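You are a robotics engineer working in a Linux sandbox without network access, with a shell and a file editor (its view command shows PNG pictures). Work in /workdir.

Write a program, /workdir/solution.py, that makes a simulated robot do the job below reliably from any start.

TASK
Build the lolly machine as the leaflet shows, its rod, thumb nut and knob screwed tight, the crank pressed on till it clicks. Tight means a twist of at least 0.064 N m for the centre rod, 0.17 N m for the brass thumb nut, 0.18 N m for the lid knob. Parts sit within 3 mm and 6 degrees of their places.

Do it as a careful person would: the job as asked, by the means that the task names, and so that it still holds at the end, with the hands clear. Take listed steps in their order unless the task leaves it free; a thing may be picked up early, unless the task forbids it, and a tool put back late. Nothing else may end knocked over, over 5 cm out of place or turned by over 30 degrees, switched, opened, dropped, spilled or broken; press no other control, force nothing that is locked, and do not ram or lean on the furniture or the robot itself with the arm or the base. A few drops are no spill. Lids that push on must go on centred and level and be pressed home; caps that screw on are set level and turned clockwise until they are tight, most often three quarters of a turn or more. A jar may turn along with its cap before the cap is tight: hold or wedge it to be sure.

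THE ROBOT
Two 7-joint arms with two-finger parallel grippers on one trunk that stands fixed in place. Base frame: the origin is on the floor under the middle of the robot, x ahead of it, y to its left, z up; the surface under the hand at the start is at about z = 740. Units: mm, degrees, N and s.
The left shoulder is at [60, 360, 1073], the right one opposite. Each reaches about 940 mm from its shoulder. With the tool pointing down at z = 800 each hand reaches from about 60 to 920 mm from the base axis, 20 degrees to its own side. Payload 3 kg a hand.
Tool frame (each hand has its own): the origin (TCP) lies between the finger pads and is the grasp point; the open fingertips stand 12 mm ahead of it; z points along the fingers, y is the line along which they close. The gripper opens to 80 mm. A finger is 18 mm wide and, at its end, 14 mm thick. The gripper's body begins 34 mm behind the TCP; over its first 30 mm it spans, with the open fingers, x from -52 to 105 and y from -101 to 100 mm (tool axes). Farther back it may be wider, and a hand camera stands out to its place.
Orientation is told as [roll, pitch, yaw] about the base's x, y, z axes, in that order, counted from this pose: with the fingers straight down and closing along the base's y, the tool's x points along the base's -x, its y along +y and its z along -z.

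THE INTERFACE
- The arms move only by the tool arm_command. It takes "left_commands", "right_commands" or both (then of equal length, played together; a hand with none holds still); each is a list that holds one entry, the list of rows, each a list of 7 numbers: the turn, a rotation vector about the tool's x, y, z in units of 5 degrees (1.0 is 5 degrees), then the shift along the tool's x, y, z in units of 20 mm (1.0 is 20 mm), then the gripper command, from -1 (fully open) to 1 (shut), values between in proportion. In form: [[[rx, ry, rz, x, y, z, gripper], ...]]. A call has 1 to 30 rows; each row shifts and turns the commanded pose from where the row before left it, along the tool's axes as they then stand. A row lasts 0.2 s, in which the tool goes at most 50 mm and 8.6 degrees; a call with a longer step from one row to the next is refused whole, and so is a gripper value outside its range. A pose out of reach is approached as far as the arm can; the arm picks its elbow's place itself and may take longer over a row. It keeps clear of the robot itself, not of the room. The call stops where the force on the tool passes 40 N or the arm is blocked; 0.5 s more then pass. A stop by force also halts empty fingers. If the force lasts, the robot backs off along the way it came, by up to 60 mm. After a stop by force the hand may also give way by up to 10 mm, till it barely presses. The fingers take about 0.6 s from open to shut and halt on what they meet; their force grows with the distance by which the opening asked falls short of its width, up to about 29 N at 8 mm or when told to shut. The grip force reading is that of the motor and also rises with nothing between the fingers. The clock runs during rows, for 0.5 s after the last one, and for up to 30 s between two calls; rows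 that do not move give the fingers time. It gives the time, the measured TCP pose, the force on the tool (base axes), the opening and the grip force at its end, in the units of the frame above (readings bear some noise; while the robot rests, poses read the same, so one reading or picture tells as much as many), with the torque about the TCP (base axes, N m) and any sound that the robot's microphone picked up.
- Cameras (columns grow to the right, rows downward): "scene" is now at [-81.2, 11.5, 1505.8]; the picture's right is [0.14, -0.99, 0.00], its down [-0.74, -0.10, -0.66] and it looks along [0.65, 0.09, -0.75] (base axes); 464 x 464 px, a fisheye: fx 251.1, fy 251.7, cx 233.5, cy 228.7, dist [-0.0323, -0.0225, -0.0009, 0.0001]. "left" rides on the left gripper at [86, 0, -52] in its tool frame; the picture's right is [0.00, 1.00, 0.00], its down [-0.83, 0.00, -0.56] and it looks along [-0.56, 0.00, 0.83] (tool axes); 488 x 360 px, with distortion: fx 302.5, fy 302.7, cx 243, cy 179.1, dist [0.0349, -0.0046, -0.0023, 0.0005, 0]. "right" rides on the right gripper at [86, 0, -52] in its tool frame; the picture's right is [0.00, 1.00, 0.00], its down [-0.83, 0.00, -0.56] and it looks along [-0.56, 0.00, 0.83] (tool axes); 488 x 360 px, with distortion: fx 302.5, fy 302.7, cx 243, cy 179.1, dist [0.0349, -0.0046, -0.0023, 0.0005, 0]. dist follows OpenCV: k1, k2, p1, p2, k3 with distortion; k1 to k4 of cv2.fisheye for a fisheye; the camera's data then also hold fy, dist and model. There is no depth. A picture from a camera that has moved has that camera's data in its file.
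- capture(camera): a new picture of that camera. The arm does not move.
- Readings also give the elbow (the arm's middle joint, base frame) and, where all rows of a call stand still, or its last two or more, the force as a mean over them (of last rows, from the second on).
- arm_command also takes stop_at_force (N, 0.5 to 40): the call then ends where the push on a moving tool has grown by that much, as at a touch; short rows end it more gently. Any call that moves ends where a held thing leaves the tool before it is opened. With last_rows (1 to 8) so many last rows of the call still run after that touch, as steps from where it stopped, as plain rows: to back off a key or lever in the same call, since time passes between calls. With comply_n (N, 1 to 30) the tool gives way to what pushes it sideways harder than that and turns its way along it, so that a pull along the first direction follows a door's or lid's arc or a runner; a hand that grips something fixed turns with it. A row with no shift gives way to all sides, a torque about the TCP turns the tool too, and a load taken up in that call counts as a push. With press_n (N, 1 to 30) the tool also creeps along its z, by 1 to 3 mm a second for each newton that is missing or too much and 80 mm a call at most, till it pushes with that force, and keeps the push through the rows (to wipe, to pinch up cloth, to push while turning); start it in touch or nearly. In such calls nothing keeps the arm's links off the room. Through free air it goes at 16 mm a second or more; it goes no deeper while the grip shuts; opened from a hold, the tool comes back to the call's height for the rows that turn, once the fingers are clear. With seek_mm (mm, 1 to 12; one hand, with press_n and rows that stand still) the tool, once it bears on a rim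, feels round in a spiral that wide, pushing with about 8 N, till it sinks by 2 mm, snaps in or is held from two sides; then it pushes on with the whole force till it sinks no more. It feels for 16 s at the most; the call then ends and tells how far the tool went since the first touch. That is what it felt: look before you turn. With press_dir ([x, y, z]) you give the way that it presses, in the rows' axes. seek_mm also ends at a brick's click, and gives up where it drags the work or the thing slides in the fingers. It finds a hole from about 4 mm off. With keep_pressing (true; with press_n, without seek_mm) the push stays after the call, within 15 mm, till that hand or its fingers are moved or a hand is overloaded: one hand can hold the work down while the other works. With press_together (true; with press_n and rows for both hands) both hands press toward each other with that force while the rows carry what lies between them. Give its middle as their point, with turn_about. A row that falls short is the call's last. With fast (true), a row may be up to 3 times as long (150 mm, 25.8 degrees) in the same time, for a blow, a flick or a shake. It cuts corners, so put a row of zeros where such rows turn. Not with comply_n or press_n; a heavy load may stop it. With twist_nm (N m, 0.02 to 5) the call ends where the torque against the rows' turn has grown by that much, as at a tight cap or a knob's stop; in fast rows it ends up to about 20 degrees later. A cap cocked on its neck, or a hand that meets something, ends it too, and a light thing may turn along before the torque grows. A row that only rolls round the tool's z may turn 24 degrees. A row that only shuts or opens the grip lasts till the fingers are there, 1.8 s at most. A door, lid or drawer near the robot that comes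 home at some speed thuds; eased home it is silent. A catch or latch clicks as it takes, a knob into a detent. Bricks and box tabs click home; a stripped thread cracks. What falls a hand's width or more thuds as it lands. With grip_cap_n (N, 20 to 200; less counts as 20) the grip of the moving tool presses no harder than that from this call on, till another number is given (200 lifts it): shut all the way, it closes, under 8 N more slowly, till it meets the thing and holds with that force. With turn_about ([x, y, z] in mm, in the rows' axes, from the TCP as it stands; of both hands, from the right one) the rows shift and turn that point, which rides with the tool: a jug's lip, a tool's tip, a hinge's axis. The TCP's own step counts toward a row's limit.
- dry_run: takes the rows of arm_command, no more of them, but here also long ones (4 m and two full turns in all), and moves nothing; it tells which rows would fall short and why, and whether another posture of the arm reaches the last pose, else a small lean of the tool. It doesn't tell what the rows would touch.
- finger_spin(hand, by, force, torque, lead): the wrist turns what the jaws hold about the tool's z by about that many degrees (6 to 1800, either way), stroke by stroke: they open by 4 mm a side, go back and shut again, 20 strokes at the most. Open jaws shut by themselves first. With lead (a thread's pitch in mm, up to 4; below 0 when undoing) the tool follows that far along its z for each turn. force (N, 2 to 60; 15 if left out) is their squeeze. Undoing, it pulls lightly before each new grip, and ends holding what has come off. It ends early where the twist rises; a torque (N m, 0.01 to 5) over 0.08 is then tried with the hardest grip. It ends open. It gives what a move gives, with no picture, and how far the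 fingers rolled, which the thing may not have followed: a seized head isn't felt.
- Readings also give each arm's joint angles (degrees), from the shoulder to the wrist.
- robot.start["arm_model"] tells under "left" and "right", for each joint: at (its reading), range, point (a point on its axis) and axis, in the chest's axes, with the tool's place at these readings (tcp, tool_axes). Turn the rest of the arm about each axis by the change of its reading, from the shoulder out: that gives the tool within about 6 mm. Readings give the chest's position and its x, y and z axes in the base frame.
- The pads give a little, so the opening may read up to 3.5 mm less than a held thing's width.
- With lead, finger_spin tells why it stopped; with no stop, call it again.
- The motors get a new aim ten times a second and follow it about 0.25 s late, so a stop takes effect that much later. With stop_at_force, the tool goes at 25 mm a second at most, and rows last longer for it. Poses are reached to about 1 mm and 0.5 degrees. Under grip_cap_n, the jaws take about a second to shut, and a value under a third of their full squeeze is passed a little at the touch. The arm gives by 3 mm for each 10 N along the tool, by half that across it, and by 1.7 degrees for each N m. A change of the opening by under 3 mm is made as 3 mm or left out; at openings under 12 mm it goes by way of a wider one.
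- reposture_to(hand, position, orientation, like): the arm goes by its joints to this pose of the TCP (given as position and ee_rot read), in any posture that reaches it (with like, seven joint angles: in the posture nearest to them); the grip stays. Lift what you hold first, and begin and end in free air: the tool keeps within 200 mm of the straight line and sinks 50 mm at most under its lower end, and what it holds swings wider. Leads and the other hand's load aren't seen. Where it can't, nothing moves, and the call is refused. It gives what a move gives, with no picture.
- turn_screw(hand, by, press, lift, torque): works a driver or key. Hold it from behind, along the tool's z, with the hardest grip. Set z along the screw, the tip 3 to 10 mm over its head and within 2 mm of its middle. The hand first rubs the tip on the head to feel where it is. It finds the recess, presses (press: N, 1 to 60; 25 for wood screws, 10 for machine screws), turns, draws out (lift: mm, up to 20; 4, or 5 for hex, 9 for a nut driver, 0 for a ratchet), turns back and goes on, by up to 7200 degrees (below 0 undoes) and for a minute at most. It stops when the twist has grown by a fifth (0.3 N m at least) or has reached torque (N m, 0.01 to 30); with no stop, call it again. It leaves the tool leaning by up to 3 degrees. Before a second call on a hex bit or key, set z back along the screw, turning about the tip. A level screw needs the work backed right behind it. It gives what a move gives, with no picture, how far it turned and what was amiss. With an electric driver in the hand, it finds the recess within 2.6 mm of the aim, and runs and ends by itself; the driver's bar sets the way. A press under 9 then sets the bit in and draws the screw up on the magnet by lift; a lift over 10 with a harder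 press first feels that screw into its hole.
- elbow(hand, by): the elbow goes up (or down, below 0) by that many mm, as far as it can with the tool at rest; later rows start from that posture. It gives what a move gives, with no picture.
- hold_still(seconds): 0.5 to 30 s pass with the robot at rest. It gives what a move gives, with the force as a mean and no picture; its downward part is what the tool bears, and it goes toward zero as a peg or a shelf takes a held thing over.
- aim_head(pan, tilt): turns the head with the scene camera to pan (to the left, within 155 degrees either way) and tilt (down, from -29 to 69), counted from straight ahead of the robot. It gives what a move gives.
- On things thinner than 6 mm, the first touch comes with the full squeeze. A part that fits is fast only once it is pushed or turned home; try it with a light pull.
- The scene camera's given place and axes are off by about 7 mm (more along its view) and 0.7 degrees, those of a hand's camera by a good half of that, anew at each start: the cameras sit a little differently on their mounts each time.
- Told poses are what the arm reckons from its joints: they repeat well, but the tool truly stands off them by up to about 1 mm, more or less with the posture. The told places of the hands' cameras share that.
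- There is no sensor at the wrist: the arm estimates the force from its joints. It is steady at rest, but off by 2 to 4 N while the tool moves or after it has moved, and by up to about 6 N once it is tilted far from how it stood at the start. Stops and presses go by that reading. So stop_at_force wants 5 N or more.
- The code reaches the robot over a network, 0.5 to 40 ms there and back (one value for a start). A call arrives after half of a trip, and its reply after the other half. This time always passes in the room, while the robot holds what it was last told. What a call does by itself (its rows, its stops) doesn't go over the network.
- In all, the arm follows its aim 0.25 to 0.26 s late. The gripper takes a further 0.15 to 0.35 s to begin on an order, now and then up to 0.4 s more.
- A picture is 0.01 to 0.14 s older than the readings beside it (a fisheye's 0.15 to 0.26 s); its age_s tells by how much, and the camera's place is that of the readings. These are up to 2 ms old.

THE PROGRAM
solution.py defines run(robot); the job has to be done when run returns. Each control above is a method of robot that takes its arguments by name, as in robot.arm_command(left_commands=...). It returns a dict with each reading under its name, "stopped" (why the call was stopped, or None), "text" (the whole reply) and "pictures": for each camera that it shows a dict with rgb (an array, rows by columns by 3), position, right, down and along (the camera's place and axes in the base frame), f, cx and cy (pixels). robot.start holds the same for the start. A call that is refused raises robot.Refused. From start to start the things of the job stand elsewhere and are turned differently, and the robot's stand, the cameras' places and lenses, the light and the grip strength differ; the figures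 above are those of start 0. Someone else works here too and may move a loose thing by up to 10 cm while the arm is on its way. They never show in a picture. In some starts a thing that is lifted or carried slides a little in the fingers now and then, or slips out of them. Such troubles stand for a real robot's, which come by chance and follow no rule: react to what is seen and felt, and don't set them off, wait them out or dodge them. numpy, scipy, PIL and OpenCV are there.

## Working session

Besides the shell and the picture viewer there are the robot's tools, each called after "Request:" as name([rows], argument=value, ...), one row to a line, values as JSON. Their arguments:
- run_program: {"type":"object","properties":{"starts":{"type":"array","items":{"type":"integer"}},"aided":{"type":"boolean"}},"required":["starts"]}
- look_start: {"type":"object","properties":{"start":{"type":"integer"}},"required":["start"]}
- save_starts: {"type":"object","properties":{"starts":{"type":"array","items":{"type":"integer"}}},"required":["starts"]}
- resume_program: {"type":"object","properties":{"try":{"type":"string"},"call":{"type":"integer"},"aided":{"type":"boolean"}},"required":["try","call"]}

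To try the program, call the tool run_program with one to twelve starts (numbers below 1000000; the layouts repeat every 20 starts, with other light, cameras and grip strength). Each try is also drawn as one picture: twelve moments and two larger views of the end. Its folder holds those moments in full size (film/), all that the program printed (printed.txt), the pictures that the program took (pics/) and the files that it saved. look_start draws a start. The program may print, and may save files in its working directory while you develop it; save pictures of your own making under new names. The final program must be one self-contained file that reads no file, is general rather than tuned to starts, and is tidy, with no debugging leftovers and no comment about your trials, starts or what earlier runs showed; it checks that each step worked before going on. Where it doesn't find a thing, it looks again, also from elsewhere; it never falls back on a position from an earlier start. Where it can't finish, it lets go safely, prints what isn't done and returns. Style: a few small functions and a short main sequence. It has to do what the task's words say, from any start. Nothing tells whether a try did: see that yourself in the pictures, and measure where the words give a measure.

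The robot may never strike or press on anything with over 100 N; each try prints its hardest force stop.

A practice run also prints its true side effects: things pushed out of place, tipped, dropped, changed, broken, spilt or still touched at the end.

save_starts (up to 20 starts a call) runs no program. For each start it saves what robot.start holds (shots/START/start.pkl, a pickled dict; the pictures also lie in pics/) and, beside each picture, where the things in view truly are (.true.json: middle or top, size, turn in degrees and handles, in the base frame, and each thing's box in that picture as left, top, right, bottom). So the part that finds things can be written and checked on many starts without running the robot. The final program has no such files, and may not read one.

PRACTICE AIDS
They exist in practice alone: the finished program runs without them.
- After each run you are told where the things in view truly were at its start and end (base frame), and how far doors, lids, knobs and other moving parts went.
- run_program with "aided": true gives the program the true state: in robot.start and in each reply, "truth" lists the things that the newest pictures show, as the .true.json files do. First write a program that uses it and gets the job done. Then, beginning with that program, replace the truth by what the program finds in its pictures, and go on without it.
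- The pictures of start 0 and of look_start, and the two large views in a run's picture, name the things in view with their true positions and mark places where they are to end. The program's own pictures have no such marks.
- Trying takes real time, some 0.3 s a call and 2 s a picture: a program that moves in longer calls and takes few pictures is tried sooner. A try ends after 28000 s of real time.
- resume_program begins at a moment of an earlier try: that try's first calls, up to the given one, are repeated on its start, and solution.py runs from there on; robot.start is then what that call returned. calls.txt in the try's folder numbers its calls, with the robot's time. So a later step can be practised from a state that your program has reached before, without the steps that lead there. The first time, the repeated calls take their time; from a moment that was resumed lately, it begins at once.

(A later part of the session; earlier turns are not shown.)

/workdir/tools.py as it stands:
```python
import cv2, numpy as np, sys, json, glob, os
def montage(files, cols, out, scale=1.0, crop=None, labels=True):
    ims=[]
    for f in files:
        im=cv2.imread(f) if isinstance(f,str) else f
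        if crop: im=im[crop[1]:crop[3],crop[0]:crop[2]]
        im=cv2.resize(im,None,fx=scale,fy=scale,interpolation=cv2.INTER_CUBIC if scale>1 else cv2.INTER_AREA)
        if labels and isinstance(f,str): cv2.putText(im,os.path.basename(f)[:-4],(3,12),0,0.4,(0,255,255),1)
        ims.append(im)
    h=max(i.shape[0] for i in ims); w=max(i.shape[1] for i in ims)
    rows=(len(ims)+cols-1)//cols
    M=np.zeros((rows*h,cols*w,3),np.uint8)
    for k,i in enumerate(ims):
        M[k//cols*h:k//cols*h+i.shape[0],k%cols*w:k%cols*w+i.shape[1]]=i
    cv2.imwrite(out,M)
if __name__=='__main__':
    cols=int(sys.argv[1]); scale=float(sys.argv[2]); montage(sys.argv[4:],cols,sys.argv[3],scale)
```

```bash
cd /workdir && cat src/i_* src/j_*
```

```text
def survey(bench, hand):
    """Pictures of the hand's half of the table."""
    bench.park(bench.other(hand))
    views = []
    for x, y in (400, 400), (400, 130), (620, 130), (720, 265), (620, 400):
        bench.travel(hand, tool(x, y * hand.outward, TABLE + 340, tilt=15 * (x < 700)), 80)
        views.append(hand.look())
    return views


def shift_mount(hand, views, change):
    hand.mount = hand.mount @ change
    for view in views:
        view.camera = view.camera @ change


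def centre_camera(hand, views):
    """Finds roughly where a camera truly sits, from where it sees the finger pads."""
    trials, told = grid(span(10, 0.8), span(10, 0.8), span(18, 2)), inv(hand.mount)
    match = share([view.seen_from(np.eye(4)).edge_match(pad_edges(hand.width), told, trials @ told) for view in views])
    shift_mount(hand, views, inv(trials[match.argmax()]))


def calibrate(bench, views):
    """Fits both cameras' mounts and the places of the bold parts to all the survey pictures at once."""
    names = [name for name in bench.places if COLOURS[name] not in (GREY, WOOD) and name not in SLOTS or name == 'plate']
    parts = [(h, n, view) for h, hand in enumerate(bench.hands) for view in views[hand] for n, name in enumerate(names)
             if view.inside(view.project(bench.places[name][:3, 3]), 10)]
    pads = [(h, view.seen_from(hand.mount), pad_edges(hand.width)) for h, hand in enumerate(bench.hands) for view in views[hand]]

    def place(values, n):
        x, y, yaw = values[18 + 3 * n:21 + 3 * n]
        return bench.places[names[n]] @ shift(x, y) @ turn(z=yaw)

    def scene(values):
        undo, places = [inv(nudge(six)) for six in values[:12].reshape(2, 6)], [place(values, n) for n in range(len(names))]
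        return [(view, SHAPES[names[n]], undo[h] @ inv(view.camera) @ shift(*values[12 + 3 * h:15 + 3 * h]) @ places[n])
                for h, n, view in parts] + [(view, wire, undo[h] @ inv(view.camera)) for h, view, wire in pads]

    values, _ = adjust(scene, [2, 2, 2, 0.4, 0.4, 0.4] * 2 + [0.3] * 6 + [3, 3, 1] * len(names), (6, 4, 3, 2, 2))
    debug('calibrated', '', None, None, values[:18])
    bench.places.update({name: place(values, n) for n, name in enumerate(names)})
    for hand, six in zip(bench.hands, values[:12].reshape(2, 6)):
        shift_mount(hand, views[hand], nudge(six))


def note(bench, name, pose):
    """Records where a thing is; what stands in the holder goes with it."""
    if name == 'holder':
        for part, slot in SLOTS.items():
            if 'holder' not in bench.places or in_holder(bench, part):
                bench.places[part] = pose @ slot
    if name in REVERSIBLE and pose[2, 2] < 0:
        pose = pose @ shift(z=2 * SHAPES[name].middle[2]) @ turn(y=180)
    bench.places[name] = pose


def in_holder(bench, name):
    return name in SLOTS and name in bench.places and np.allclose(bench.places[name], bench.places['holder'] @ SLOTS[name], atol=5)


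def views_around(bench, name, point):
    """Close pictures of a point where a thing should be, from as many of three sides as can be reached."""
    views = []
    for side, tilt in (-105, -15), (0, 0), (105, -15):
        with contextlib.suppress(Trouble):
            views.append(bench.look_at(point, min(130 + 2 * SHAPES[name].radius, 340), span(30, 15) + side, tilt))
    if not views:
        raise Trouble(f'no camera gets near the {name}')
    return views


def best_fit(views, name, fits):
    """The best (share of edges, pose) of a thing; a picture that it lies outside of counts as not matching."""
    return max([(edges * np.mean([view.inside(view.project(centre(name, pose))) for view in views]), pose) for pose, edges in fits],
               key=lambda entry: entry[0])


def make_sure(bench, name, point, leans):
    """Looks for a thing from close by and notes how it lies; tells whether it is there."""
    views = views_around(bench, name, point)
    in_sight = [view.behind(*others_than(bench, name)) for view in views]
    fits = [*fit_resting(in_sight, name, point, leans)]
    score, pose = locate(bench, views, name, leans[:4])
    if score > 0.55 and np.linalg.norm(centre(name, pose) - point) < 60 + SHAPES[name].radius:
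        point = centre(name, pose)
        fits += fit_resting(in_sight, name, point, leans)
    if len(leans) > 1 and best_fit(views, name, fits)[0] < 0.62:
        fits += fit_propped(in_sight, name, point)
    edges, pose = best_fit(views, name, fits)
    colour = colour_match(colour_maps(bench, views, name), name, pose[None])[0]
    for view in views: debug('closer', name, view, [(name, pose)], edges, colour, pose[2, :3], centre(name, pose))
    found = edges + max(colour, 0.4) / 3 > (0.42 if name == 'globe' else 0.53)
    if found:
        note(bench, name, pose)
    return found


def search(bench, name, near, leans):
    """Finds a thing on the table, looking first near a point and then all over."""
    points, mistaken = np.array([(x, y) for x in (380, 560, 740) for y in (-420, -140, 140, 420)]), []
    for point in [near, *points[np.hypot(*(points - near[:2]).T).argsort()]]:
        with contextlib.suppress(Trouble):
            view = bench.look_at((*point[:2], TABLE), 380, tilt=20).behind(*mistaken[1:])
            score, pose = locate(bench, [view], name, leans[:4])
            debug('search', name, view, [(name, pose)] * (pose is not None), score)
            if score > 0.55:
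                if make_sure(bench, name, centre(name, pose), leans):
                    return
                mistaken.append((SHAPES[name], pose))
    raise Trouble(f'the {name} is nowhere to be seen')


def search_holder(bench, name):
    """Finds the holder again and tells whether a part stands in it."""
    search(bench, 'holder', bench.places['holder'][:3, 3], [upright('holder')])
    slot = bench.places['holder'] @ SLOTS[name]
    views = [view.behind(*others_than(bench, name)) for view in views_around(bench, name, centre(name, slot))]
    pose, edges = refit(views, SHAPES[name], slot, (2, 2, 0.5, 2, 2, 2), slot, grid(span(4, 1), span(4, 1)))
    for view in views: debug('slot', name, view, [(name, pose)], as_six(inv(slot) @ pose), edges)
    if edges > 0.36:
        bench.places[name] = slot
    return edges > 0.36


def find_things(bench):
    views = {hand: survey(bench, hand) for hand in bench.hands[::-1]}
    for hand in views:
        centre_camera(hand, views[hand])
    doubts = {}
    for names in (('leaflet', 'body', 'rotor', 'guard', 'seat', 'plate', 'knob'),
                  ('holder', 'bowl', 'lid', 'globe', 'dish', 'chute', 'crank', 'nut')):
        for name in names:
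            score, pose = locate(bench, sum(views.values(), []), name, [upright(name)])
            debug('found', name, None, [(name, pose)], score)
            if score > 0.55:
                note(bench, name, pose)
            if score < (0.7 if name == 'leaflet' else 1):
                doubts[name] = centre(name, pose) if score else np.array([560, 0, TABLE])
        calibrate(bench, views)
    for name, near in doubts.items():
        search(bench, name, near, [upright(name)])
    corners = np.concatenate([carry(pose, shape.hull)[:, :2] for shape, pose in bench.shapes()])
    bench.area = ConvexHull(corners).equations


# ---------------------------------------------------------------- planning

Plan = collections.namedtuple('Plan', 'take put hand grip place goal')


def turns_of(name):
    """The turns about its own upright that leave a part looking the same."""
    return np.array([turn(z=yaw) for yaw in range(0, 360, 360 if name in KEYED else 15)])


def same_places(name, place):
    """The poses in which a part looks as it does at a place."""
    return place[None] if has_heading(name, place) else place @ turns_of(name)


def brace_poses():
    """Tool poses in the body's frame with the shut fingertips just behind it, opposite the crank shaft."""
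    poses = []
    for roll, (yaw, tilt) in itertools.product(span(50, 12.5), [(-90, -12), (-90, -25), (-90, -38), (90, 50)]):
        pose = turn(y=roll) @ tool(yaw=yaw, tilt=tilt)
        poses.append(shift(0, 42, 76) @ pose @ shift(-8.7 * np.sign(tilt), 0, -12))
    return np.array(poses)


def plan_brace(bench, hand, pressing):
    """The room and the pose for the other hand to back the body while `hand` is at the pose `pressing`."""
    poses = bench.places['body'] @ brace_poses()
    beside = hand.spheres(hand.postures([pressing])[0], 40)[0]
    room = np.min([bench.rate(bench.other(hand), shift(*back * bench.places['body'][:3, 1]) @ poses, 0, bench.machine(), beside)
                   for back in (0, 15)], 0)
    return room.max(), poses[room.argmax()]


def opening_for(grip):
    return min(grip.width + grip.play, 80)


def rate_taking(bench, hand, name, grip, places):
    """The room for a grip at each of a part's places; a skewed grip, or one like a failed one, counts as cramped."""
    poses = places @ grip.skew @ grip.pose
    room = bench.rate(hand, poses, opening_for(grip), [name, 'holder' if in_holder(bench, name) else name])
    for failed in bench.failed_grips:
        room = np.where((abs(poses - failed) < (0.3, 0.3, 0.3, 3)).all((1, 2)), np.minimum(room, 8) - 6, room)
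    lowest = (poses[:, 2, :3] @ hand_corners(opening_for(grip)).T).min(1) + poses[:, 2, 3]
    if grip.skew.trace() < 3.99:
        room = np.minimum(room - 4, room / 20)
    return np.where((lowest > TABLE - 2) & (abs(poses[:, 2, 1]) < 0.5) & (poses[:, 2, 2] < -0.3), room, -99)


def rate_putting(bench, hand, name, grip, goals):
    """The room for holding a part at each of the goals; at the crank's seat the other hand needs room, too."""
    if name not in SEATS or np.linalg.norm((goals[0] - seats_of(bench, name)[0])[:3, 3]) > 1:
        return bench.rate(hand, goals @ grip.pose, opening_for(grip), [name])
    room = bench.rate(hand, goals @ grip.pose, opening_for(grip), [name, *bench.machine()])
    return np.minimum(room, plan_brace(bench, hand, goals[0] @ grip.pose)[0]) if name == 'crank' else room


def seats_of(bench, name):
    """The poses that a part may end in."""
    turns = grid([0], [0], [0], [0], [0], (0, -8, 8, -16, 16)) if name == 'dish' else turns_of(name)
    return bench.places['body'] @ SEATS[name] @ turns


def plan_carry(bench, name, grips, goals):
    """The roomiest way to take a part and hold it at one of the goals."""
    options, places = [], same_places(name, bench.places[name])
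    takes = [(rate_taking(bench, hand, name, grip, places), hand, grip) for hand in bench.hands for grip in grips]
    for take, hand, grip in sorted(takes, key=lambda entry: -entry[0].max())[:100]:
        put = rate_putting(bench, hand, name, grip, goals)
        options.append(Plan(take.max(), put.max(), hand, grip, places[take.argmax()], goals[put.argmax()]))
    return max(options, key=lambda plan: min(max(plan.take, -8) + 12, plan.put) + 0.01 * (plan.put + 3 * plan.take))


def plan_fitting(bench, name):
    plan = plan_carry(bench, name, GRIPS[name][:1], seats_of(bench, name))
    if len(GRIPS[name]) > 1 and (plan.take < 12 or plan.put < 25):
        plan = plan_carry(bench, name, GRIPS[name], seats_of(bench, name))
    return plan


def skewed(grip, points, up):
    """Variants of a grip whose fingers come down askew of a part's faces and turn it as they shut."""
    pivot = shift(*grip.pose[:3, 3])
    for angle in -36, -20, 20, 36:
        skew = pivot @ turn(*angle * up) @ inv(pivot)
        x, y, z = carry(inv(skew @ grip.pose), points).T
        opening, faces = 2 * abs(y[(abs(x) < 11) & (z < 14)]).max() + 6, y[(abs(x) < 6) & (abs(z - 2) < 7)]
        if opening < 80 and min(faces.max(initial=0), -faces.min(initial=0)) > grip.width / 2:
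            yield grip._replace(play=opening - grip.width, skew=skew)


def pinches(name, poses):
    """Grips whose pads meet opposite faces of a part, with the hand clear of the table at each of the part's poses."""
    points, up, grips = SHAPES[name].scatter(2500), poses[0][2, :3], []
    heading = has_heading(name, poses[0])
    axes = np.eye(3)[:1 + 2 * heading] if name in KEYED or not heading else [unit(np.cross(up, UP)), UP]
    for axis, sign, tilt in itertools.product([axis for axis in axes if abs(axis @ up) < 0.5], (1, -1), range(-50, 71, 5)):
        frame = np.eye(4)
        frame[:3, :3] = Rotation.align_vectors([sign * axis, up], np.eye(3)[1:], [1e4, 1])[0].as_matrix()
        frame = frame @ tool(tilt=tilt)
        local = carry(inv(frame), points)
        spots = local[:400] + np.random.default_rng(0).uniform(-7, 7, (400, 3))
        spots[:, 1], corners = local[:, 1].mean(), hand_corners(min(np.ptp(local[:, 1]) + 12, 80))
        heights = [carry(pose @ frame, spots[:, None] + corners)[..., 2].min(1) for pose in poses]
        spots = spots[(np.min(heights, 0) > TABLE + 2) & (np.linalg.norm(spots - local.mean(0), axis=1) < 55)]
        x, y, z = abs(local[:, 0] - spots[:, :1]), local[:, 1], local[:, 2] - spots[:, 2:]
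        swept, pad = (x < 11) & (z < 14), (x < 7) & (abs(z - 2) < 7)
        high, low = np.where(swept, y, -99).max(1), np.where(swept, y, 99).min(1)
        touch = np.minimum((pad & (y > high[:, None] - 0.6)).sum(1), (pad & (y < low[:, None] + 0.6)).sum(1))
        touch = touch * (high - low < 72) * (z.min(1) > -33)
        while touch.max(initial=0) > 4:
            k = touch.argmax()
            grips.append((touch[k], Grip(frame @ shift(spots[k, 0], (high + low)[k] / 2, spots[k, 2]), (high - low)[k])))
            touch = touch * (np.linalg.norm(spots - spots[k], axis=1) > 18)
    grips = [grip for touch, grip in grips if touch > 0.6 * max(touch for touch, _ in grips)]
    return grips + [variant for grip in grips if heading for variant in skewed(grip, points, up)]


def settings(name, place):
    """Ways to put down a part that lies as given, best first, as (lean aimed at, lean at letting go, grips).

    It is stood upright if it can be, or else turned so that it can be righted next, or else left lying as it is.
    """
    halfway = resting(name, turn(x=-90 if name in ('coin', 'crank') else 75))
    for lean in [] if alike(place, upright(name)) else [upright(name), halfway][:2 - alike(place, halfway, 25)]:
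        axis = unit(np.cross(place[2, :3], lean[2, :3]) + (1e-3, 0, 0))
        for short, drop in (0, 1.5), (12, 1.5), (25, 1.5), (12, 10), (35, 1.5), (45, 1.5), (35, 12), (52, 12), (57, 22):
            up = comes_to_rest(name, (lean @ turn(*1.1 * short * axis))[2, :3])
            if up @ place[2, :3] < 0.85 if lean is halfway else up @ lean[2, :3] > 0.85:
                loose = shift(z=drop) @ resting(name, lean @ turn(*short * axis))
                grips = pinches(name, [place, shift(z=TABLE) @ loose])
                if grips:
                    yield lean, loose, grips
    lean, grips = (upright(name), GRIPS[name]) if alike(place, upright(name)) else (resting(name, place), [])
    grips = grips + pinches(name, [place, shift(z=TABLE + 1.5) @ lean])
    if grips:
        yield lean, shift(z=1.5) @ lean, grips


def free_spots(bench, name, lean):
    """Roomy spots and headings on the table, from which a part with that lean can be taken further."""
    spots = grid(np.arange(400, 700, 25), span(425, 25), [TABLE])
    away = {thing: np.linalg.norm((spots - bench.places[thing])[:, :2, 3], axis=1) for thing in (name, 'body', bench.to_fit()[0])}
    merit = np.minimum(bench.free(name, spots @ lean), 50) - away.pop(name) / 20 + np.min([*away.values()], 0).clip(0, 220) / 4
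    spots = (spots[np.argsort(-merit)[:48:3], None] @ grid([0], [0], [0], [0], [0], range(0, 360, 30))).reshape(-1, 4, 4)
    ready, rooms = alike(lean, upright(name)), [np.full(len(spots), -99)]
    grips = GRIPS[name] if ready else next(settings(name, shift(z=TABLE) @ lean), [[]])[-1]
    for hand, grip in itertools.product(bench.hands, grips[::len(grips) // 60 + 1]):
        onward = rate_putting(bench, hand, name, grip, seats_of(bench, name)).max() if ready else 99
        rooms.append(np.minimum(rate_taking(bench, hand, name, grip, spots @ lean), onward))
    room = np.minimum(np.max(rooms, 0), bench.free(name, spots @ lean) - 20)
    return spots[room > min(room.max() - 5, 15)]


def plan_setting(bench, name):
    """The best way to put a part on a free spot that there is room for, or else the least cramped one."""
    plans = []
    for lean, loose, grips in [] if in_holder(bench, name) else settings(name, bench.places[name]):
        plans.append(plan_carry(bench, name, grips, free_spots(bench, name, lean) @ loose))
        if plans[-1].take > -2 and plans[-1].put > 0:
            return plans[-1]
    return max([plan for plan in plans if plan.take > -14 and plan.put > 0], key=lambda plan: plan.take, default=None)


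def room_to_fit(bench, name):
    """The room to take a part for fitting; there is none if it has fallen over."""
    return plan_fitting(bench, name).take if name in KEYED or bench.places[name][2, 2] > 0.99 else -99


def room_to_take(bench, name):
    """The room to take a part in any way."""
    places = same_places(name, bench.places[name])
    grips = GRIPS[name] if in_holder(bench, name) else pinches(name, places[:1]) + GRIPS[name] * int(alike(places[0], upright(name)))
    return max([-99, *(rate_taking(bench, hand, name, grip, places).max() for hand in bench.hands for grip in grips)])


def plan_clearing(bench, name):
    """A neighbour that hems a part in, with a plan to move it away; None if there is no such thing."""
    others = [other for other in bench.to_fit() if other != name and not in_holder(bench, other)]
    near = sorted(others, key=lambda other: np.hypot(*(bench.places[other] - bench.places[name])[:2, 3]))[:3]
    room, helpful = room_to_take(bench, name), set()
    for group in *itertools.combinations(near, 1), *itertools.combinations(near, 2):
        if helpful.isdisjoint(group) and room_to_take(bench.supposing(gone=group), name) > max(room + 1, -3):
            helpful.update(group)
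            for other in group:
                plan = plan_setting(bench, other)
                if plan and plan.take > room:
                    return other, plan
    return None


def stud_grips(bench):
    """Grips on the body that there is room for; it hangs best from upright fingers in front of and behind its stud."""
    for tilt, yaws in [(0, (0, 20, 160, 180, 200, 340)), *((tilt, range(0, 360, 20)) for tilt in (0, 20, 35, 50))]:
        grips = [Grip(tool(0, 0, 121 if tilt else 119, yaw, lean), 6) for yaw in yaws for lean in {-tilt, tilt}]
        grips = [grip for grip in grips
                 if any(rate_taking(bench, hand, 'body', grip, bench.places['body'][None]) > 6 for hand in bench.hands)]
        if grips:
            return grips
    return []


def rehearse(bench, site, enough):
    """How cramped the steps would be with the machine at a site; it stops counting at `enough`."""
    trial, lack = bench.supposing(body=site), 0
    for name in bench.to_fit():
        plan = plan_fitting(trial, name)
        lack += max(20 - plan.put, 0) ** 2 + np.clip(6 - plan.take, 0, 8) ** 2
        if plan.take < -3 and lack < enough:
            lack += 3 * np.clip(5 - room_to_take(trial, name), 0, 25) ** 2
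        if lack > enough:
            break
        trial = trial.supposing(built=[name])
    return lack


def likely_sites(bench):
    """Free places for the machine, all unlike each other; close ones with room in front come first."""
    body = bench.places['body']
    sites = grid(np.arange(440, 700, 15), span(240, 15), [TABLE], [0], [0], np.arange(-210, 31, 15))
    gaps = bench.free('body', sites)
    sites, gaps = sites[gaps > 8], gaps[gaps > 8]
    fronts = [sites @ SEATS[name] @ GRIPS[name][0].pose for name in ('dish', 'crank')]
    rooms = [gap_to(moved_spheres(poses, hand_spheres(54)), bench.obstacles(['body', 'dish'])) for poses in fronts]
    yaws = np.array([yaw_of(site) for site in sites])
    way = np.linalg.norm((sites - body)[:, :2, 3], axis=1) / 40
    cost = way - np.minimum(gaps, 20) / 2 - np.minimum(np.min(rooms, 0), 22) + abs(abs(wrap(yaws + 90)) - 45) / 10
    while np.isfinite(cost).any():
        k = cost.argmin()
        yield sites[k]
        cost[(np.linalg.norm((sites - sites[k])[:, :2, 3], axis=1) < 40) & (yaws == yaws[k])] = np.inf


def plan_siting(bench):
    """The plan to carry the machine to where the arms have most room to work on it; None if it had better stay."""
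    least, best, grips = rehearse(bench, bench.places['body'], np.inf) - 25, None, stud_grips(bench)
    for site in itertools.islice(likely_sites(bench), 40):
        if least < 10 or not grips:
            break
        plan = plan_carry(bench, 'body', grips, site[None])
        lack = max(15 - min(plan.take, plan.put), 0) ** 2
        lack += rehearse(bench, site, least - lack)
        if lack < least:
            least, best = lack, plan
    debug('site', '', None, None, least, *(best and (best.goal[:2, 3], yaw_of(best.goal), best.take, best.put, as_six(best.grip.pose @ DOWN)) or ()))
    return best


# ---------------------------------------------------------------- handling parts
```

```bash
cd /workdir && cat src/k_* src/l_* src/z_*
```

```text
def measure(bench, views, name):
    """Refines the place of a part that is about to be taken; the last picture must show it there, unless it is hidden."""
    place, shape = bench.places[name], SHAPES[name]
    lean, heading = 0.03 * (name == 'rod' and in_holder(bench, name)), has_heading(name, place)
    nudges = grid(span(8, 1), span(8, 1), [0], [0], [0], span(12 * heading, 3))
    pose, edges = refit(views, shape, place, (3, 3, 0.1, lean, lean, 4 * heading), shift(*place[:3, 3]), nudges)
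    last = fit(views[-1:], shape, pose, (0.1, 0.1), (2,))[1]
    debug('measure', name, views[-1], [(name, pose)], as_six(inv(place) @ pose), edges, last)
    if last > 0.21:
        bench.places[name] = pose
    elif views[-1].count(shape, place) > 30:
        raise Trouble(f'the {name} is not where it was')


def measure_load(hand, views, spread=(0.08, 0.5, 1.5, 0.5, 0.5, 0.5)):
    """Finds how the load sits in the fingers.

    A single picture is believed about a slide only if that fits far better, and not about a small change of depth.
    """
    name, expected = hand.load, hand.pose @ hand.held
    about = shift(*hand.pose[:3, 3]) @ turn(z=yaw_of(hand.pose @ DOWN))
    nudges = np.r_[grid(span(6, 1), [0], np.arange(-10, 5), [0], span(18, 3)), grid([0], [0], [0], span(6, 2), span(6, 2), span(36, 2))]
    kept = refit(views, SHAPES[name], expected, spread, about, grid([0]))
    slid = refit(views, SHAPES[name], expected, (1, 0.5, 1, 2, 2, 2), about, nudges)
    pose, edges = slid if slid[1] > kept[1] * (1.5 if len(views) == 1 else 1) else kept
    sight = unit(centre(name, pose) - views[0].camera[:3, 3])
    depth = (centre(name, pose) - centre(name, kept[0])) @ sight
    for view in views: debug('load', name, view, [(name, pose)], as_six(inv(about) @ pose @ inv(expected) @ about), kept[1], slid[1], hand.width, 'SLID' * (pose is slid[0] and len(views) == 1))
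    hand.held = inv(hand.pose) @ shift(*-depth * sight * (len(views) == 1 and abs(depth) < 3)) @ pose


def close_in(bench, name, plan):
    """Brings the open fingers down around a part, correcting its place from pictures on the way; tells the pose aimed at."""
    hand, grip, views = plan.hand, plan.grip, []
    goal = plan.place @ grip.skew @ grip.pose
    openings = [opening for opening in range(20, 81, 20)
                if gap_to(moved_spheres(shift(z=65) @ goal[None], hand_spheres(opening)), bench.obstacles([name])) > min(plan.take, 10)]
    bench.travel(hand, shift(z=125 if plan.take < 12 else 65) @ goal, max([opening_for(grip), *openings]))
    for height in 65, 25, 0:
        if hand.move(shift(z=height) @ goal, speed=60, stop_at_force=8) and hand.pose[2, 3] > goal[2, 3] + 2:
            bench.failed_grips.append(goal)
            raise Trouble(f'something is in the way of the {name}')
        if height:
            views.append(hand.look().behind(*others_than(bench, name)))
            measure(bench, views, name)
            goal = bench.places[name] @ grip.skew @ grip.pose
            goal[2, 3] += max(TABLE + 1.2 - carry(goal, hand_corners(opening_for(grip)))[:, 2].min(), 0)
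        if height == 65:
            hand.grip(opening_for(grip))
    hand.settle(shift(z=1) @ hand.pose if hand.stopped else goal)
    return goal


def grasp(bench, name, plan):
    hand, grip = plan.hand, plan.grip
    bench.places[name], bench.touched = plan.place, name
    bench.make_way(hand)
    goal = close_in(bench, name, plan)
    hand.grip(0)
    debug('gripped', name, None, None, hand.width, grip.width, hand.force)
    if not max(grip.width - 3.5, 1) < hand.width < grip.width + max(grip.play - 8, 3.5):
        hand.grip(opening_for(grip))
        bench.failed_grips.append(goal)
        raise Trouble(f'the fingers missed the {name}')
    hand.origin = bench.places.pop(name) @ grip.skew
    hand.load, hand.held = name, inv(hand.pose) @ hand.origin
    measure_load(hand, [hand.look().behind(*bench.shapes())], (0.3, 1, 0.08, 0.5, 0.3, 1))


def take(bench, name, plan):
    grasp(bench, name, plan)
    plan.hand.reach(shift(z=45 if name in SLOTS else 20) @ plan.hand.pose, speed=80)


def aim_for(hand, goal):
    """The tool pose that brings the held part to a goal; a round part keeps the tool's heading."""
    if not has_heading(hand.load, goal):
        goal = goal @ turn(z=yaw_of(inv(goal) @ hand.pose @ hand.held))
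    return goal @ inv(hand.held)


def release(bench, hand):
    """Opens the fingers a little, and notes where that leaves the load."""
    name, hand.load = hand.load, None
    bench.places[name] = hand.pose @ hand.held
    hand.grip(min(float(hand.width) + (4.5 if name == 'coin' else 10), 80))


def lift_off(hand):
    hand.reach(shift(z=30) @ hand.pose, speed=80)


def set_down(bench, hand, goal):
    """Puts the load on the table, or back in the holder."""
    name = hand.load
    bench.park(bench.other(hand))
    bench.travel(hand, shift(z=45 if name in SLOTS else 25) @ goal @ inv(hand.held))
    view = hand.look()
    measure_load(hand, [view])
    if name == 'rod':
        with contextlib.suppress(Trouble):
            measure_load(hand, [view, side_view(bench, hand)])
    hand.reach(aim_for(hand, shift(z=40 if name in SLOTS else 20) @ goal), speed=50)
    hand.move(aim_for(hand, shift(z=-5) @ goal), speed=25, stop_at_force=14 if name == 'body' else 5)
    debug('set down', name, None, None, as_six(inv(goal) @ hand.pose @ hand.held), hand.force)
    if (hand.pose @ hand.held - goal)[2, 3] > 6 and goal is not hand.origin:
        raise Trouble(f'something lies under the {name}')
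    release(bench, hand)
    bench.places[name] = goal
    lift_off(hand)


# ---------------------------------------------------------------- building

# How far from its seat each part is lined up; and, if the hand can't follow it all the way, from where it is let slide.
STARTS = dict(dish=20, chute=66, coin=38, crank=14, rod=20, bowl=195, rotor=191, guard=171, seat=170, globe=160, plate=65,
              nut=47, lid=61, knob=27)
SLIDES = {'chute': 42, 'coin': 13, 'rotor': 62, 'guard': 48}
Thread = collections.namedtuple('Thread', 'pitch turns torque')
THREADS = {'rod': Thread(1.0, 6, 0.11), 'nut': Thread(1.25, 6, 0.25), 'knob': Thread(1.25, 3, 0.26)}


def measure_machine(bench, view):
    """The machine's place as a picture has it, if that should show enough of it."""
    body, shape = bench.places['body'], machine_shape(*bench.built)
    if view.count(shape, body) < 60:
        return body
    pose, edges = refit([view], shape, body, (3, 3, 0, 0, 0, 2), body, grid(span(12, 1.5), span(12, 1.5), [0], [0], [0], span(12, 3)))
    debug('machine', '', view, [(n, pose @ inv(body) @ p) for n, p in bench.machine().items()], as_six(inv(body) @ pose)[[0, 1, 5]], edges)
    if edges < 0.24:
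        raise Trouble('the machine is not where it was')
    return pose


def way_in(bench, name):
    """The frame at a part's seat whose z points back along the way that the part goes in."""
    return bench.places['body'] @ SEATS[name] @ turn(x=90 * (name == 'crank'))


def offset(bench, name, pose):
    """How far a part is beside its way in, and how far along it from its seat."""
    return (inv(way_in(bench, name)) @ pose)[:3, 3]


def before_seat(bench, name, gap, aside=(0, 0)):
    return shift(*way_in(bench, name)[:3, :3] @ (*aside, gap)) @ bench.places['body'] @ SEATS[name]


def side_view(bench, hand):
    """The other hand's picture of the load, across the first camera's line of sight and placed by the machine in it."""
    pose, body = hand.pose @ hand.held, bench.places['body']
    view = bench.look_at(pose[:3, 3], 230, yaw_of(hand.pose @ DOWN) + np.outer((-1, 1), 90 + span(45, 15)).ravel(), -40)
    seen = measure_machine(bench, view.behind((SHAPES[hand.load], pose)))
    return view.seen_from(body @ inv(seen) @ view.camera).behind(*view.blockers, (machine_shape(*bench.built), body))


def line_up(bench, hand, gap, from_side=False):
    """Holds the load at a gap from its seat, going by pictures that show both."""
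    view = hand.look()
    measure_load(hand, [view])
    bench.places['body'] = measure_machine(bench, view.behind((SHAPES[hand.load], hand.pose @ hand.held)))
    if from_side or hand.load == 'rod':
        measure_load(hand, [view, side_view(bench, hand)])
    hand.settle(aim_for(hand, before_seat(bench, hand.load, gap)))


def fetch(bench, name):
    make_ready(bench, name)
    plan = plan_fitting(bench, name)
    debug('plan', name, None, None, plan.hand.side, plan.take, plan.put, [grip is plan.grip for grip in GRIPS[name]].index(True))
    take(bench, name, plan)
    start = shift(*STARTS[name] * way_in(bench, name)[:3, 2]) @ plan.goal
    bench.travel(plan.hand, shift(z=max(TABLE + 140 - start[2, 3], 15)) @ start @ plan.grip.pose)
    if start[2, 3] < TABLE + 120:
        line_up(bench, plan.hand, STARTS[name])
    return plan.hand


def feed_in(bench, hand):
    """Brings the load to its seat or its thread; where it catches, it backs off and tries a little to the side."""
    name, caught, misses = hand.load, np.inf, 0
    end = THREADS[name].pitch * THREADS[name].turns if name in THREADS else SLIDES.get(name, 0)
    to_camera, stride = yaw_of(inv(way_in(bench, name)) @ hand.pose), 1.0 if name in ('dish', 'plate', 'lid') else 0.55
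    for peck in range(32):
        gap = offset(bench, name, hand.pose @ hand.held)[2]
        debug('fed', name, None, None, offset(bench, name, hand.pose @ hand.held), hand.force, misses)
        missed = peck and gap < end - 4.5
        if not missed and gap < end + (12 if name in SLIDES else 3):
            return
        misses, caught = (0, np.inf) if missed else (0, gap) if gap < caught - 3 else (misses + 1, min(gap, caught))
        if stride * misses ** 0.5 > 2.9:
            break
        aside = carry(turn(z=to_camera + 137.5 * (misses - 1)), (stride * misses ** 0.5, 0, 0))[:2]
        back = STARTS[name] if missed else min(gap + 4, STARTS[name])
        hand.reach(shift(*(back - gap) * way_in(bench, name)[:3, 2]) @ hand.pose, speed=50)
        if misses % 6 == 0:
            line_up(bench, hand, back, (missed or misses) and name != 'crank')
        hand.settle(aim_for(hand, before_seat(bench, name, back, aside)))
        goal = aim_for(hand, before_seat(bench, name, SLIDES.get(name, end - 6), aside))
        hand.move(goal, speed=8 if misses or back < 70 else 25, stop_at_force=5)
    raise Trouble(f'the {name} does not go in')


def slot_in(bench, hand):
    """Enters a plate corner first, along the slot's back wall, and lowers it as far as the fingers can follow."""
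    corner = [(-17.5, -2, 4, 11), (-17.5, -2, -4.5, 11), (-17.5, 1, -4.5, 11), (-25.2, 1, -4.5, 11),
              (-25.8, 1, -5, 6), (-25.8, 0.6, -6, 3), (-25, 0, -8, 0)]
    name = hand.load
    for _ in range(3):
        line_up(bench, hand, STARTS[name])
        mouth = bench.places['body'] @ shift(0, -53.4, 82)
        path = [aim_for(hand, mouth @ shift(x, y, z) @ turn(y=-lean) @ shift(x=25)) for x, y, z, lean in corner]
        hand.settle(path[0])
        if not any(hand.move(pose, speed=25, stop_at_force=10) for pose in path[1:]):
            hand.move(aim_for(hand, before_seat(bench, name, SLIDES[name])), speed=25, stop_at_force=8)
        debug('slotted', name, None, None, offset(bench, name, hand.pose @ hand.held), hand.force)
        if not hand.stopped:
            return
        hand.reach(shift(z=12) @ hand.pose, speed=50)
    raise Trouble(f'the {name} does not enter its slot')


def brace(bench, hand):
    """Backs the body with the other hand's fingertips."""
    other, back = bench.other(hand), bench.places['body'][:3, 1]
    room, pose = plan_brace(bench, hand, aim_for(hand, before_seat(bench, 'crank', 0)))
    debug('brace', '', None, None, room, as_six(inv(bench.places['body']) @ pose @ inv(DOWN)))
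    bench.travel(other, shift(*15 * back) @ pose, 0)
    other.move(shift(*-2 * back) @ pose, speed=15, stop_at_force=5)


def push_till_click(hand, way, reach):
    """Pushes in small steps, then eases off; tells whether there was a click."""
    start, clicked = hand.pose, False
    for _ in range(reach):
        hand.play([np.r_[2 * way @ hand.pose[:3, :3], 0, 0, 0]])
        debug('push', '', None, None, (hand.pose - start)[:3, 3] @ way, hand.force @ way, hand.force)
        clicked = 'snap' in hand.text
        if clicked or hand.stopped or hand.force @ way < -33 or (hand.pose - start)[:3, 3] @ way > reach:
            break
    hand.stay(2, press_n=1, press_dir=list(way @ hand.pose[:3, :3]))
    return clicked


def press_on(bench, hand):
    """Pushes the crank on its shaft until it clicks: in the grip, or if it slides there, with the shut fingers."""
    brace(bench, hand)
    feed_in(bench, hand)
    back, other, holding = bench.places['body'][:3, 1], bench.other(hand), hand.pose
    clicked = 'snap' in hand.text or push_till_click(hand, back, 11)
    release(bench, hand)
    if not clicked:
        hand.reach(shift(*-28 * back - 7 * UP) @ holding, speed=60)
        hand.grip(0)
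        clicked = push_till_click(hand, back, 36)
        hand.reach(shift(*-10 * back) @ hand.pose, speed=60)
    if clicked:
        bench.loose.remove('crank')
    lift_off(hand)
    other.reach(shift(*15 * back) @ other.pose, speed=80)
    bench.park(other)


def tighten(bench, hand):
    """Screws the load down until the twist is reached twice running."""
    name, thread, tight = hand.load, THREADS[hand.load], 0
    x, y, lowest = hand.pose[:3, 3] - offset(bench, name, hand.pose @ hand.held) * UP
    bench.places[name], hand.load, opening = hand.pose @ hand.held, None, float(hand.width) + 10
    for _ in range(thread.turns + 3):
        try:
            hand.call('finger_spin', hand=hand.side, by=45 if tight else 720, force=25, torque=thread.torque, lead=thread.pitch)
            tight = (tight + 1) * ('rose to the torque' in hand.text)
            debug('spun', name, None, None, as_six(inv(shift(x, y, lowest)) @ hand.pose @ DOWN), hand.joints[6])
            if 'nothing' in hand.text:
                raise Trouble(f'the fingers lost the {name}')
        finally:
            hand.grip(opening)
        if tight == 2:
            return bench.loose.remove(name)
        hand.settle(tool(x, y, max(hand.pose[2, 3], lowest), yaw_of(hand.pose @ DOWN)))
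    raise Trouble(f'the {name} does not get tight')


def view_machine(bench, name, sides=(-1, 1)):
    """A picture of a part's seat, from in front if it is there, which also brings the machine's place up to date."""
    seat = SEATS.get(name, shift(y=-1))
    yaws = 90 + np.outer(sides, np.arange(10, 50 if seat[1, 3] else 180, 15)).ravel()
    view = bench.look_at(centre(name, bench.places['body'] @ seat), 165 + SHAPES[name].radius, yaw_of(bench.places['body']) + yaws)
    bench.places['body'] = measure_machine(bench, view.behind((SHAPES[name], bench.places['body'] @ seat)) if name in SEATS else view)
    return view


def inspect(bench, name):
    """Looks for a part at its seat or on its way in, from several sides; tells its gap from the seat if it is there."""
    for sides in (-1, 1), [-1], [1]:
        view = view_machine(bench, name, sides)
        view.blockers.append((machine_shape(*bench.built), bench.places['body']))
        nudges = grid([0], [0], np.arange(0, SLIDES.get(name, 0) + 12, 0.5))
        pose, edges = refit([view], SHAPES[name], before_seat(bench, name, 0), (0.6, 0.6, 0.6, 0.5, 0.5), way_in(bench, name), nudges)
        debug('inspect', name, view, [*bench.machine().items(), (name, pose)], as_six(inv(before_seat(bench, name, 0)) @ pose), edges)
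        if edges > {'chute': 0.33, 'coin': 0.34, 'crank': 0.37, 'globe': 0.25}.get(name, 0.43):
            bench.places[name] = pose
            return offset(bench, name, pose)[2]
    return None


def make_ready(bench, name):
    """Moves a part, or what hems it in, until it lies so that a hand has room to take it for fitting."""
    for _ in range(8):
        room = room_to_fit(bench, name)
        if room > -3:
            return
        moved, plan = name, plan_setting(bench, name)
        if not plan or plan.take < -3:
            moved, plan = plan_clearing(bench, name) or (moved, plan)
            if moved == name and place_body(bench):
                continue
        debug('not ready', name, None, None, room, bench.places[name][2, :3], moved, *(plan and (plan.hand.side, plan.take, plan.put, plan.goal[2, :3]) or ()))
        if room > -14 and (not plan or plan.take < room):
            return
        if not plan:
            raise Trouble(f'the {name} lies so that no hand can take it')
        take(bench, moved, plan)
        set_down(bench, plan.hand, plan.goal)
        if not make_sure(bench, moved, centre(moved, plan.goal), leans_of(moved)):
            raise Trouble(f'the {moved} did not stay where it was put')
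    raise Trouble(f'the {name} does not stay upright')


def in_machine(bench, name):
    return np.hypot(*offset(bench, name, bench.places[name])[:2]) < 8 and offset(bench, name, bench.places[name])[2] < STARTS[name]


def accept(bench, name, gap):
    """Counts a part as fitted if it is seen at its seat and, where it has to be, is fastened."""
    if gap is not None and abs(gap) < 2.8 and name not in bench.loose:
        del bench.places[name]
        bench.built.append(name)
    return name in bench.built


def install(bench, name):
    if in_machine(bench, name):
        plan = plan_fitting(bench, name)
        hand = plan.hand
        grasp(bench, name, plan._replace(place=shift(*(bench.places[name] - plan.goal)[:3, 3]) @ plan.goal))
    else:
        hand = fetch(bench, name)
    if name == 'crank':
        press_on(bench, hand)
    else:
        (slot_in if name in ('chute', 'coin') else feed_in)(bench, hand)
        bench.park(bench.other(hand))
        (tighten if name in THREADS else release)(bench, hand)
        lift_off(hand)
    if not accept(bench, name, inspect(bench, name)):
        raise Trouble(f'the {name} is not fast in its place')


def place_body(bench, name='body'):
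    """Stands the machine where there is room to go on, while it is light enough to lift; tells whether it was moved."""
    plan = 'coin' not in bench.built and plan_siting(bench)
    if plan:
        take(bench, name, plan)
        set_down(bench, plan.hand, plan.goal)
    view_machine(bench, name)
    if plan and not alike(plan.grip.pose, DOWN):
        place_body(bench)
    return bool(plan)


class Stuck(Exception):
    """There is no way to go on."""


def free_hands(bench):
    """Draws in an arm that is at full stretch, and puts back what the hands hold."""
    for hand in bench.hands:
        if hand.joints[3] < 45:
            hand.move(shift(*50 * unit(hand.pivots[0] - hand.pose[:3, 3])) @ hand.pose, stop_at_force=6)
        if hand.load:
            set_down(bench, hand, hand.origin)


def take_stock(bench, name):
    """Frees the hands and finds the machine and a part again; tells whether the part has ended up fitted."""
    free_hands(bench)
    try:
        view_machine(bench, 'body')
    except Trouble:
        search(bench, 'body', bench.places['body'][:3, 3], [upright('body')])
        if name != 'body':
            place_body(bench)
    if name == 'body':
        return False
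    if bench.touched != name and bench.touched in bench.to_fit():
        search(bench, bench.touched, centre(bench.touched, bench.places[bench.touched]), leans_of(bench.touched))
    near = centre(name, bench.places[name])
    gap = inspect(bench, name) if np.hypot(*(near - centre(name, before_seat(bench, name, 0)))[:2]) < 15 else None
    if gap is None and not (name in SLOTS and search_holder(bench, name)):
        search(bench, name, near, leans_of(name))
    return accept(bench, name, gap)


def persist(bench, step, name):
    """Carries out a step; after trouble it takes stock and tries again."""
    for attempt in range(8):
        try:
            if not (attempt and take_stock(bench, name)):
                step(bench, name)
            return
        except Trouble as trouble:
            debug('TROUBLE', str(trouble), None, None, getattr(trouble, 'pose', np.eye(4))[:3, 3])
            if isinstance(trouble, Slip):
                bench.places[trouble.name] = on_table(*centre(trouble.name, trouble.pose)[:2]) @ upright(trouble.name)
    raise Stuck(f'the {name} could not be fitted')

def clear_away(bench):
    """Puts down whatever is held and takes both hands out of the way."""
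    with contextlib.suppress(Trouble):
        free_hands(bench)
    for hand in bench.hands:
        with contextlib.suppress(Trouble):
            if hand.load:
                hand.move(shift(z=TABLE - hand.pose[2, 3]) @ hand.pose, speed=25, stop_at_force=6)
                release(bench, hand)
            bench.park(hand)


def run(robot):
    bench = Bench(robot)
    try:
        find_things(bench)
        persist(bench, place_body, 'body')
        for name in SEATS:
            persist(bench, install, name)
        print('The lolly machine is built.')
    except (Trouble, Stuck) as reason:
        print(f'Stopped: {reason}. Not fitted:', ', '.join(bench.to_fit()))
    clear_away(bench)
```

```bash
cd /workdir && cat off.py && cat dev/h.py && cat ev sm && ls tmp/*.py | tail -30 | tr '\n' ' ' && ls -d */ | head -30 | tr '\n' ' '
```

```text
import glob,pickle,time,sys,types
exec(''.join(open(f).read() for f in sorted(glob.glob('/workdir/src/[a-y]_*.py'))))
np.set_printoptions(suppress=True,linewidth=200,precision=1)
from tools import montage
import dimfit as _d
true_pose,survey_data,NAMES=_d.true_pose,_d.survey,_d.NAMES
LAY=pickle.load(open('/workdir/tmp/layouts.pkl','rb'))
def debug(*a): pass
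def mkbench(k):
    r=types.SimpleNamespace(start=pickle.load(open('/workdir/shots/%d/start.pkl'%k,'rb')))
    b=Bench(r); b.places={n:true_pose(t) for n,t in LAY[k].items()}; return b
def state(run,tag):
    S=pickle.load(open(glob.glob('/workdir/runs/%s*/%s.pkl'%(run,tag))[0],'rb')); b=Bench(types.SimpleNamespace(start=S['start'])); b.__dict__.update(S['bench'])
    for h,d in zip(b.hands,S['hands']): h.__dict__.update(d); put(h,tool(330, 600 * h.outward, TABLE + 300, 20 * h.outward))
    return b
def put(h,p): h.pose=p; h.joints=h.postures([p])[0][0]
def dv(run,n):
    d=pickle.load(open(glob.glob('/workdir/runs/%s*/dbg/d%03d.pkl'%(run,n))[0],'rb'))
    d['view']=View(d['pic'],d['camera'],[(FINGER,p) for s,p in d['blockers'] if s=='finger']); return d
import re,os
def entries(pat,what):
    for f in sorted(glob.glob('/workdir/runs/%s*/log.txt'%pat)):
        run=f.split('/')[-2]
        for l in open(f):
            m=re.match(r'\[(\d+) \d+s\] (%s) (\w*) d(\d+)'%what,l)
            if m: yield run,m.group(2),m.group(3),int(m.group(4)),l
def draw(v,name,pose,zoom=4):
    im=cv2.resize(v.rgb[...,::-1],None,fx=zoom,fy=zoom,interpolation=cv2.INTER_CUBIC)
    px=v.edge_points(SHAPES[name],inv(v.camera)@pose)[1]
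    for p in px: cv2.circle(im,tuple(((p+.5)*zoom).astype(int)),1,(0,255,0),-1)
    c=((v.project(centre(name,pose)))*zoom).astype(int); r=int(SHAPES[name].radius*302/np.linalg.norm(v.camera[:3,3]-centre(name,pose))*zoom*1.1)
    return cv2.resize(cv2.getRectSubPix(im,(2*r,2*r),tuple(c.astype(float))),(260,260),interpolation=cv2.INTER_AREA)
def fullbench(k):
    b=mkbench(k); b.places['coin']=b.places['holder']@SLOTS['coin']; b.places['rod']=b.places['holder']@SLOTS['rod']
    b.area=ConvexHull(np.concatenate([carry(p,s.hull)[:,:2] for s,p in b.shapes()])).equations; return b
def plot(b,title='',red=(),extra=()):
    im=np.full((330,480,3),255,np.uint8); px=lambda P:((np.asarray(P)[...,:2]-(600,0))[...,[1,0]]*-.42+(240,165)).astype(int)
    for m,P in [*extra,*b.things().items()]:
        col=(0,0,255) if m in red else (200,200,200) if any(P is e[1] for e in extra) else (90,90,90)
        for x in px(carry(P,SHAPES[m].points)): cv2.circle(im,tuple(map(int,x)),0,col)
        if m not in b.built: cv2.putText(im,m[:3],tuple(map(int,px(centre(m,P))+(8,0))),0,.35,(200,80,0))
    cv2.putText(im,title,(2,325),0,.45,(255,0,0)); im[-1]=im[:,-1]=0; return im
def sheet(ims,cols):
    while len(ims)%cols: ims.append(ims[0]*0)
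    cv2.imwrite('/workdir/tmp/m.png',np.vstack([np.hstack(ims[i:i+cols]) for i in range(0,len(ims),cols)]))
def randbench(seed):
    "layout seed%20 with the loose parts and the body put down anew"
    b=fullbench(seed%20); rng=np.random.default_rng(seed)
    if seed<20: return b
    loose={n:b.places.pop(n) for n in ['body',*SEATS] if n not in SLOTS}; area=b.area
    pool={n:[true_pose(LAY[k][n]) for k in range(20)] for n in loose}
    for n,p in loose.items():
        for _ in range(500):
            q=pool[n][rng.integers(20)]; c=q[:2,3]+rng.normal(0,40,2)
            P=shift(*c)@turn(z=rng.uniform(0,360))@shift(*-p[:2,3])@p
            b.area=np.array([(0,0,-1.)])
            if b.free(n,P[None])[0]>17 and 360<c[0]<830: break
        b.places[n]=P
    b.area=ConvexHull(np.concatenate([carry(p,s.hull)[:,:2] for s,p in b.shapes()])).equations; return b
import pickle,time,os,glob
np.set_printoptions(suppress=True,precision=2,linewidth=200)
NAMES={'lolly machine body':'body','catch dish':'dish','chute plate':'chute','coin mechanism':'coin','crank handle':'crank','centre rod':'rod','feed bowl':'bowl','portion rotor':'rotor','rotor guard':'guard','globe seat':'seat','clear globe':'globe','globe top plate':'plate','brass thumb nut':'nut','domed lid':'lid','lid knob':'knob','timber parts holder':'holder','lolly machine leaflet':'leaflet'}
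DEV=dict(n=0,calls=0,clock=0,truth={},log=open('log.txt','a',buffering=1))
def fmt(v): return str(round(float(v),2)) if isinstance(v,(float,np.floating)) else str(v)
def say(*a): print('[%d %.0fs]'%(DEV['calls'],DEV['clock']),*map(fmt,a),file=DEV['log'])
def debug(what,name,view,items,*info):
    tag=''
    if view is not None:
        DEV['n']+=1; tag='d%03d'%DEV['n']; os.makedirs('dbg',exist_ok=True)
        pickle.dump(dict(pic=dict(rgb=view.rgb,f=view.focal[0],fy=view.focal[1],cx=view.centre[0],cy=view.centre[1],dist=view.dist),camera=view.camera,items=items,what=what,
            blockers=[('finger' if s is FINGER else ([k for k in SHAPES if SHAPES[k] is s]+['body'])[0],p) for s,p in view.blockers],truth=dict(DEV['truth'])),open('dbg/'+tag+'.pkl','wb'))
    say(what,name,tag,*info)
    if what=='TROUBLE':
        DEV['spy'].capture(camera='scene'); DEV['troubles']=DEV.get('troubles',0)+1
        for n in SHAPES:
            if ' '+n in name and n in DEV['truth']: t=DEV['truth'][n]; say('NOW',n,t['centre'],t['yaw'],t['tilt'],'@',t['call'])
        if DEV['troubles']>9: raise Stuck('dev limit')
class Spy:
    def __init__(s,robot): s.r=robot; s.start=robot.start; s.Refused=robot.Refused
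    def __getattr__(s,k):
        def f(**a):
            rep=getattr(s.r,k)(**a); DEV['calls']+=1; DEV['clock']=rep.get('clock',DEV['clock'])
            for t in rep.get('truth') or []: DEV['truth'][NAMES.get(t['name'])]={**t,'call':DEV['calls']}
            extra=[l for l in rep['text'].split('\n') if not l.startswith(('left_','right_','chest','head','clock','left joints','right joints','stops so far'))]
            if extra and k!='capture': say('   >',k,' | '.join(extra).replace('the force on the tool changed by as much as was asked; the commanded pose now lies on the row\'s line, as far along as the tool got','TOUCH'))
            return rep
        return f
def true_pose(t):
    n=NAMES[t['name']]; c=t['centre']; b=shift(*c)@turn(z=t['yaw'])
    if n=='body': return on_table(*c[:2],t['yaw'])@shift(0,27)
    if n=='chute': return shift(*c[:2],751.7)@turn(z=t['yaw'])@turn(x=16)@shift(0,9,-14)
    if n=='coin': return shift(*c[:2],770.5)@turn(z=t['yaw'])@turn(x=t['tilt']-90)@shift(0,10,-23)
    if n=='crank': return b@turn(x=14)@shift(0,11,0)
    if n=='rod': return shift(*c[:2],746)
    return on_table(*c[:2],t['yaw'])
def tell(bench,*names):
    for n in names:
        t=DEV['truth'].get(n)
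        if t: say('TRUTH',n,carry(inv(bench.places['body']),t['centre']),'yaw',wrap(t['yaw']-yaw_of(bench.places['body'])),'tilt',t['tilt'],np.array(t['foot_top_z'])-740,'@',t['call'])
def begin(robot,state=None):
    robot=DEV['spy']=Spy(robot)
    if state:
        S=pickle.load(open(glob.glob('/workdir/runs/'+state.replace('#',os.getcwd().split('start')[-1]))[0],'rb')); robot.start={**S['start'],**{k:v for k,v in robot.start.items() if k not in('pictures','arm_model')}}; DEV['start']=S['start']
        bench=Bench(robot); bench.__dict__.update(S['bench']); DEV['calls']=S['calls']
        for h,d in zip(bench.hands,S['hands']): h.__dict__.update(d)
        return bench
    DEV['start']=robot.start; bench=Bench(robot)
    find_things(bench); save(bench,'survey')
    k=int(os.getcwd().split('start')[-1])%20
    for n,t in pickle.load(open('/workdir/tmp/layouts.pkl','rb'))[k].items():
        e=as_six(inv(true_pose(t))@bench.places[n])
        if np.linalg.norm(e[:3])>2.5 or n in KEYED and abs(e[5])>3: say('SURVEY OFF',n,e)
    return bench
def save(bench,tag):
    bench.hands[0].call('hold_still',seconds=0.5)
    pickle.dump(dict(start=DEV['start'],bench={k:v for k,v in bench.__dict__.items() if k!='hands'},calls=DEV['calls'],hands=[{k:h.__dict__[k] for k in('mount','opening','load','held','origin')} for h in bench.hands]),open(tag+'.pkl','wb'))
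    say('SAVED',tag)
def snap(hand,what='snap',items=()):
    debug(what,'',hand.look(),list(items))

#!/bin/bash
# events of all starts of a run
for d in /workdir/runs/$1*; do echo "== $(basename $d)"; grep -E "TROUBLE|NOW|FAILED|DONE|not ready|heard: crack|out of reach|Error|passe|blocked${2:+|$2}" $d/log.txt | sed -e 's/ *\[0. 0. 0.\]//' -e 's/ @ [0-9]*$//' -e 's/\.0\b//g' -e 's/  */ /g' -e 's/^\[\([0-9]*\) [0-9]*s\]/\1/' | awk '{k=$0; sub(/^[0-9]+ /,"",k); if (prev ~ /DROP/ && k ~ /slipped/) {prev=k; next}; prev=k; if (!(k in seen)) print; seen[k]=1}' | cut -c1-${3:-150}; done
#!/usr/bin/env python3
# sm run: per part summary of drops, troubles and results
import glob,re,sys,collections
tot=collections.Counter()
for f in sorted(glob.glob('/workdir/runs/%s*/log.txt'%sys.argv[1])):
    out=[];ev=[];c0=0;drop=None
    for l in open(f):
        m=re.match(r'\[(\d+) (\d+)s\] (.*)',l)
        if not m: continue
        s=m.group(3)
        if s.startswith('DROP'): drop=m.group(1)
        elif s.startswith('TROUBLE') and 'slipped' not in s: ev.append(re.sub(r'TROUBLE (the )?| *\[.*','',s)[:38])
        elif 'passed its limit' in s: ev.append('40N')
        elif s.startswith('not ready'): ev.append('move')
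        elif s.startswith('RESULT'):
            ok='RESULT ok' in s; n=s.split()[2]
            if drop: tot[ok]+=1
            e=', '.join(k+('*%d'%v if v>1 else '') for k,v in collections.Counter(ev).items())
            if not ok or len(ev)>ev.count('move') or len(ev)>2: out.append('\n   %s %s [%s-%s] %s'%('ok' if ok else 'FAIL',n,drop or 'nodrop %s'%c0,m.group(1),e))
            elif drop: out.insert(0,n)
            ev=[];drop=None;c0=m.group(1)
    print(f.split('/')[-2],*out)
print(tot)
tmp/s4.py tmp/s5.py tmp/t1.py tmp/t2.py tmp/t3.py tmp/t4.py tmp/t5.py tmp/t6.py tmp/t7.py tmp/t8.py tmp/t9.py tmp/u1.py tmp/u2.py tmp/u3.py tmp/u4.py tmp/u5.py tmp/u6.py tmp/u7.py tmp/u8.py tmp/v1.py tmp/v2.py tmp/v3.py tmp/v4.py tmp/v5.py tmp/v6.py tmp/v7.py tmp/v8.py tmp/v9.py tmp/x.py tmp/z.py __pycache__/ dev/ old/ pics/ runs/ shots/ src/ start0/ tmp/ 
```

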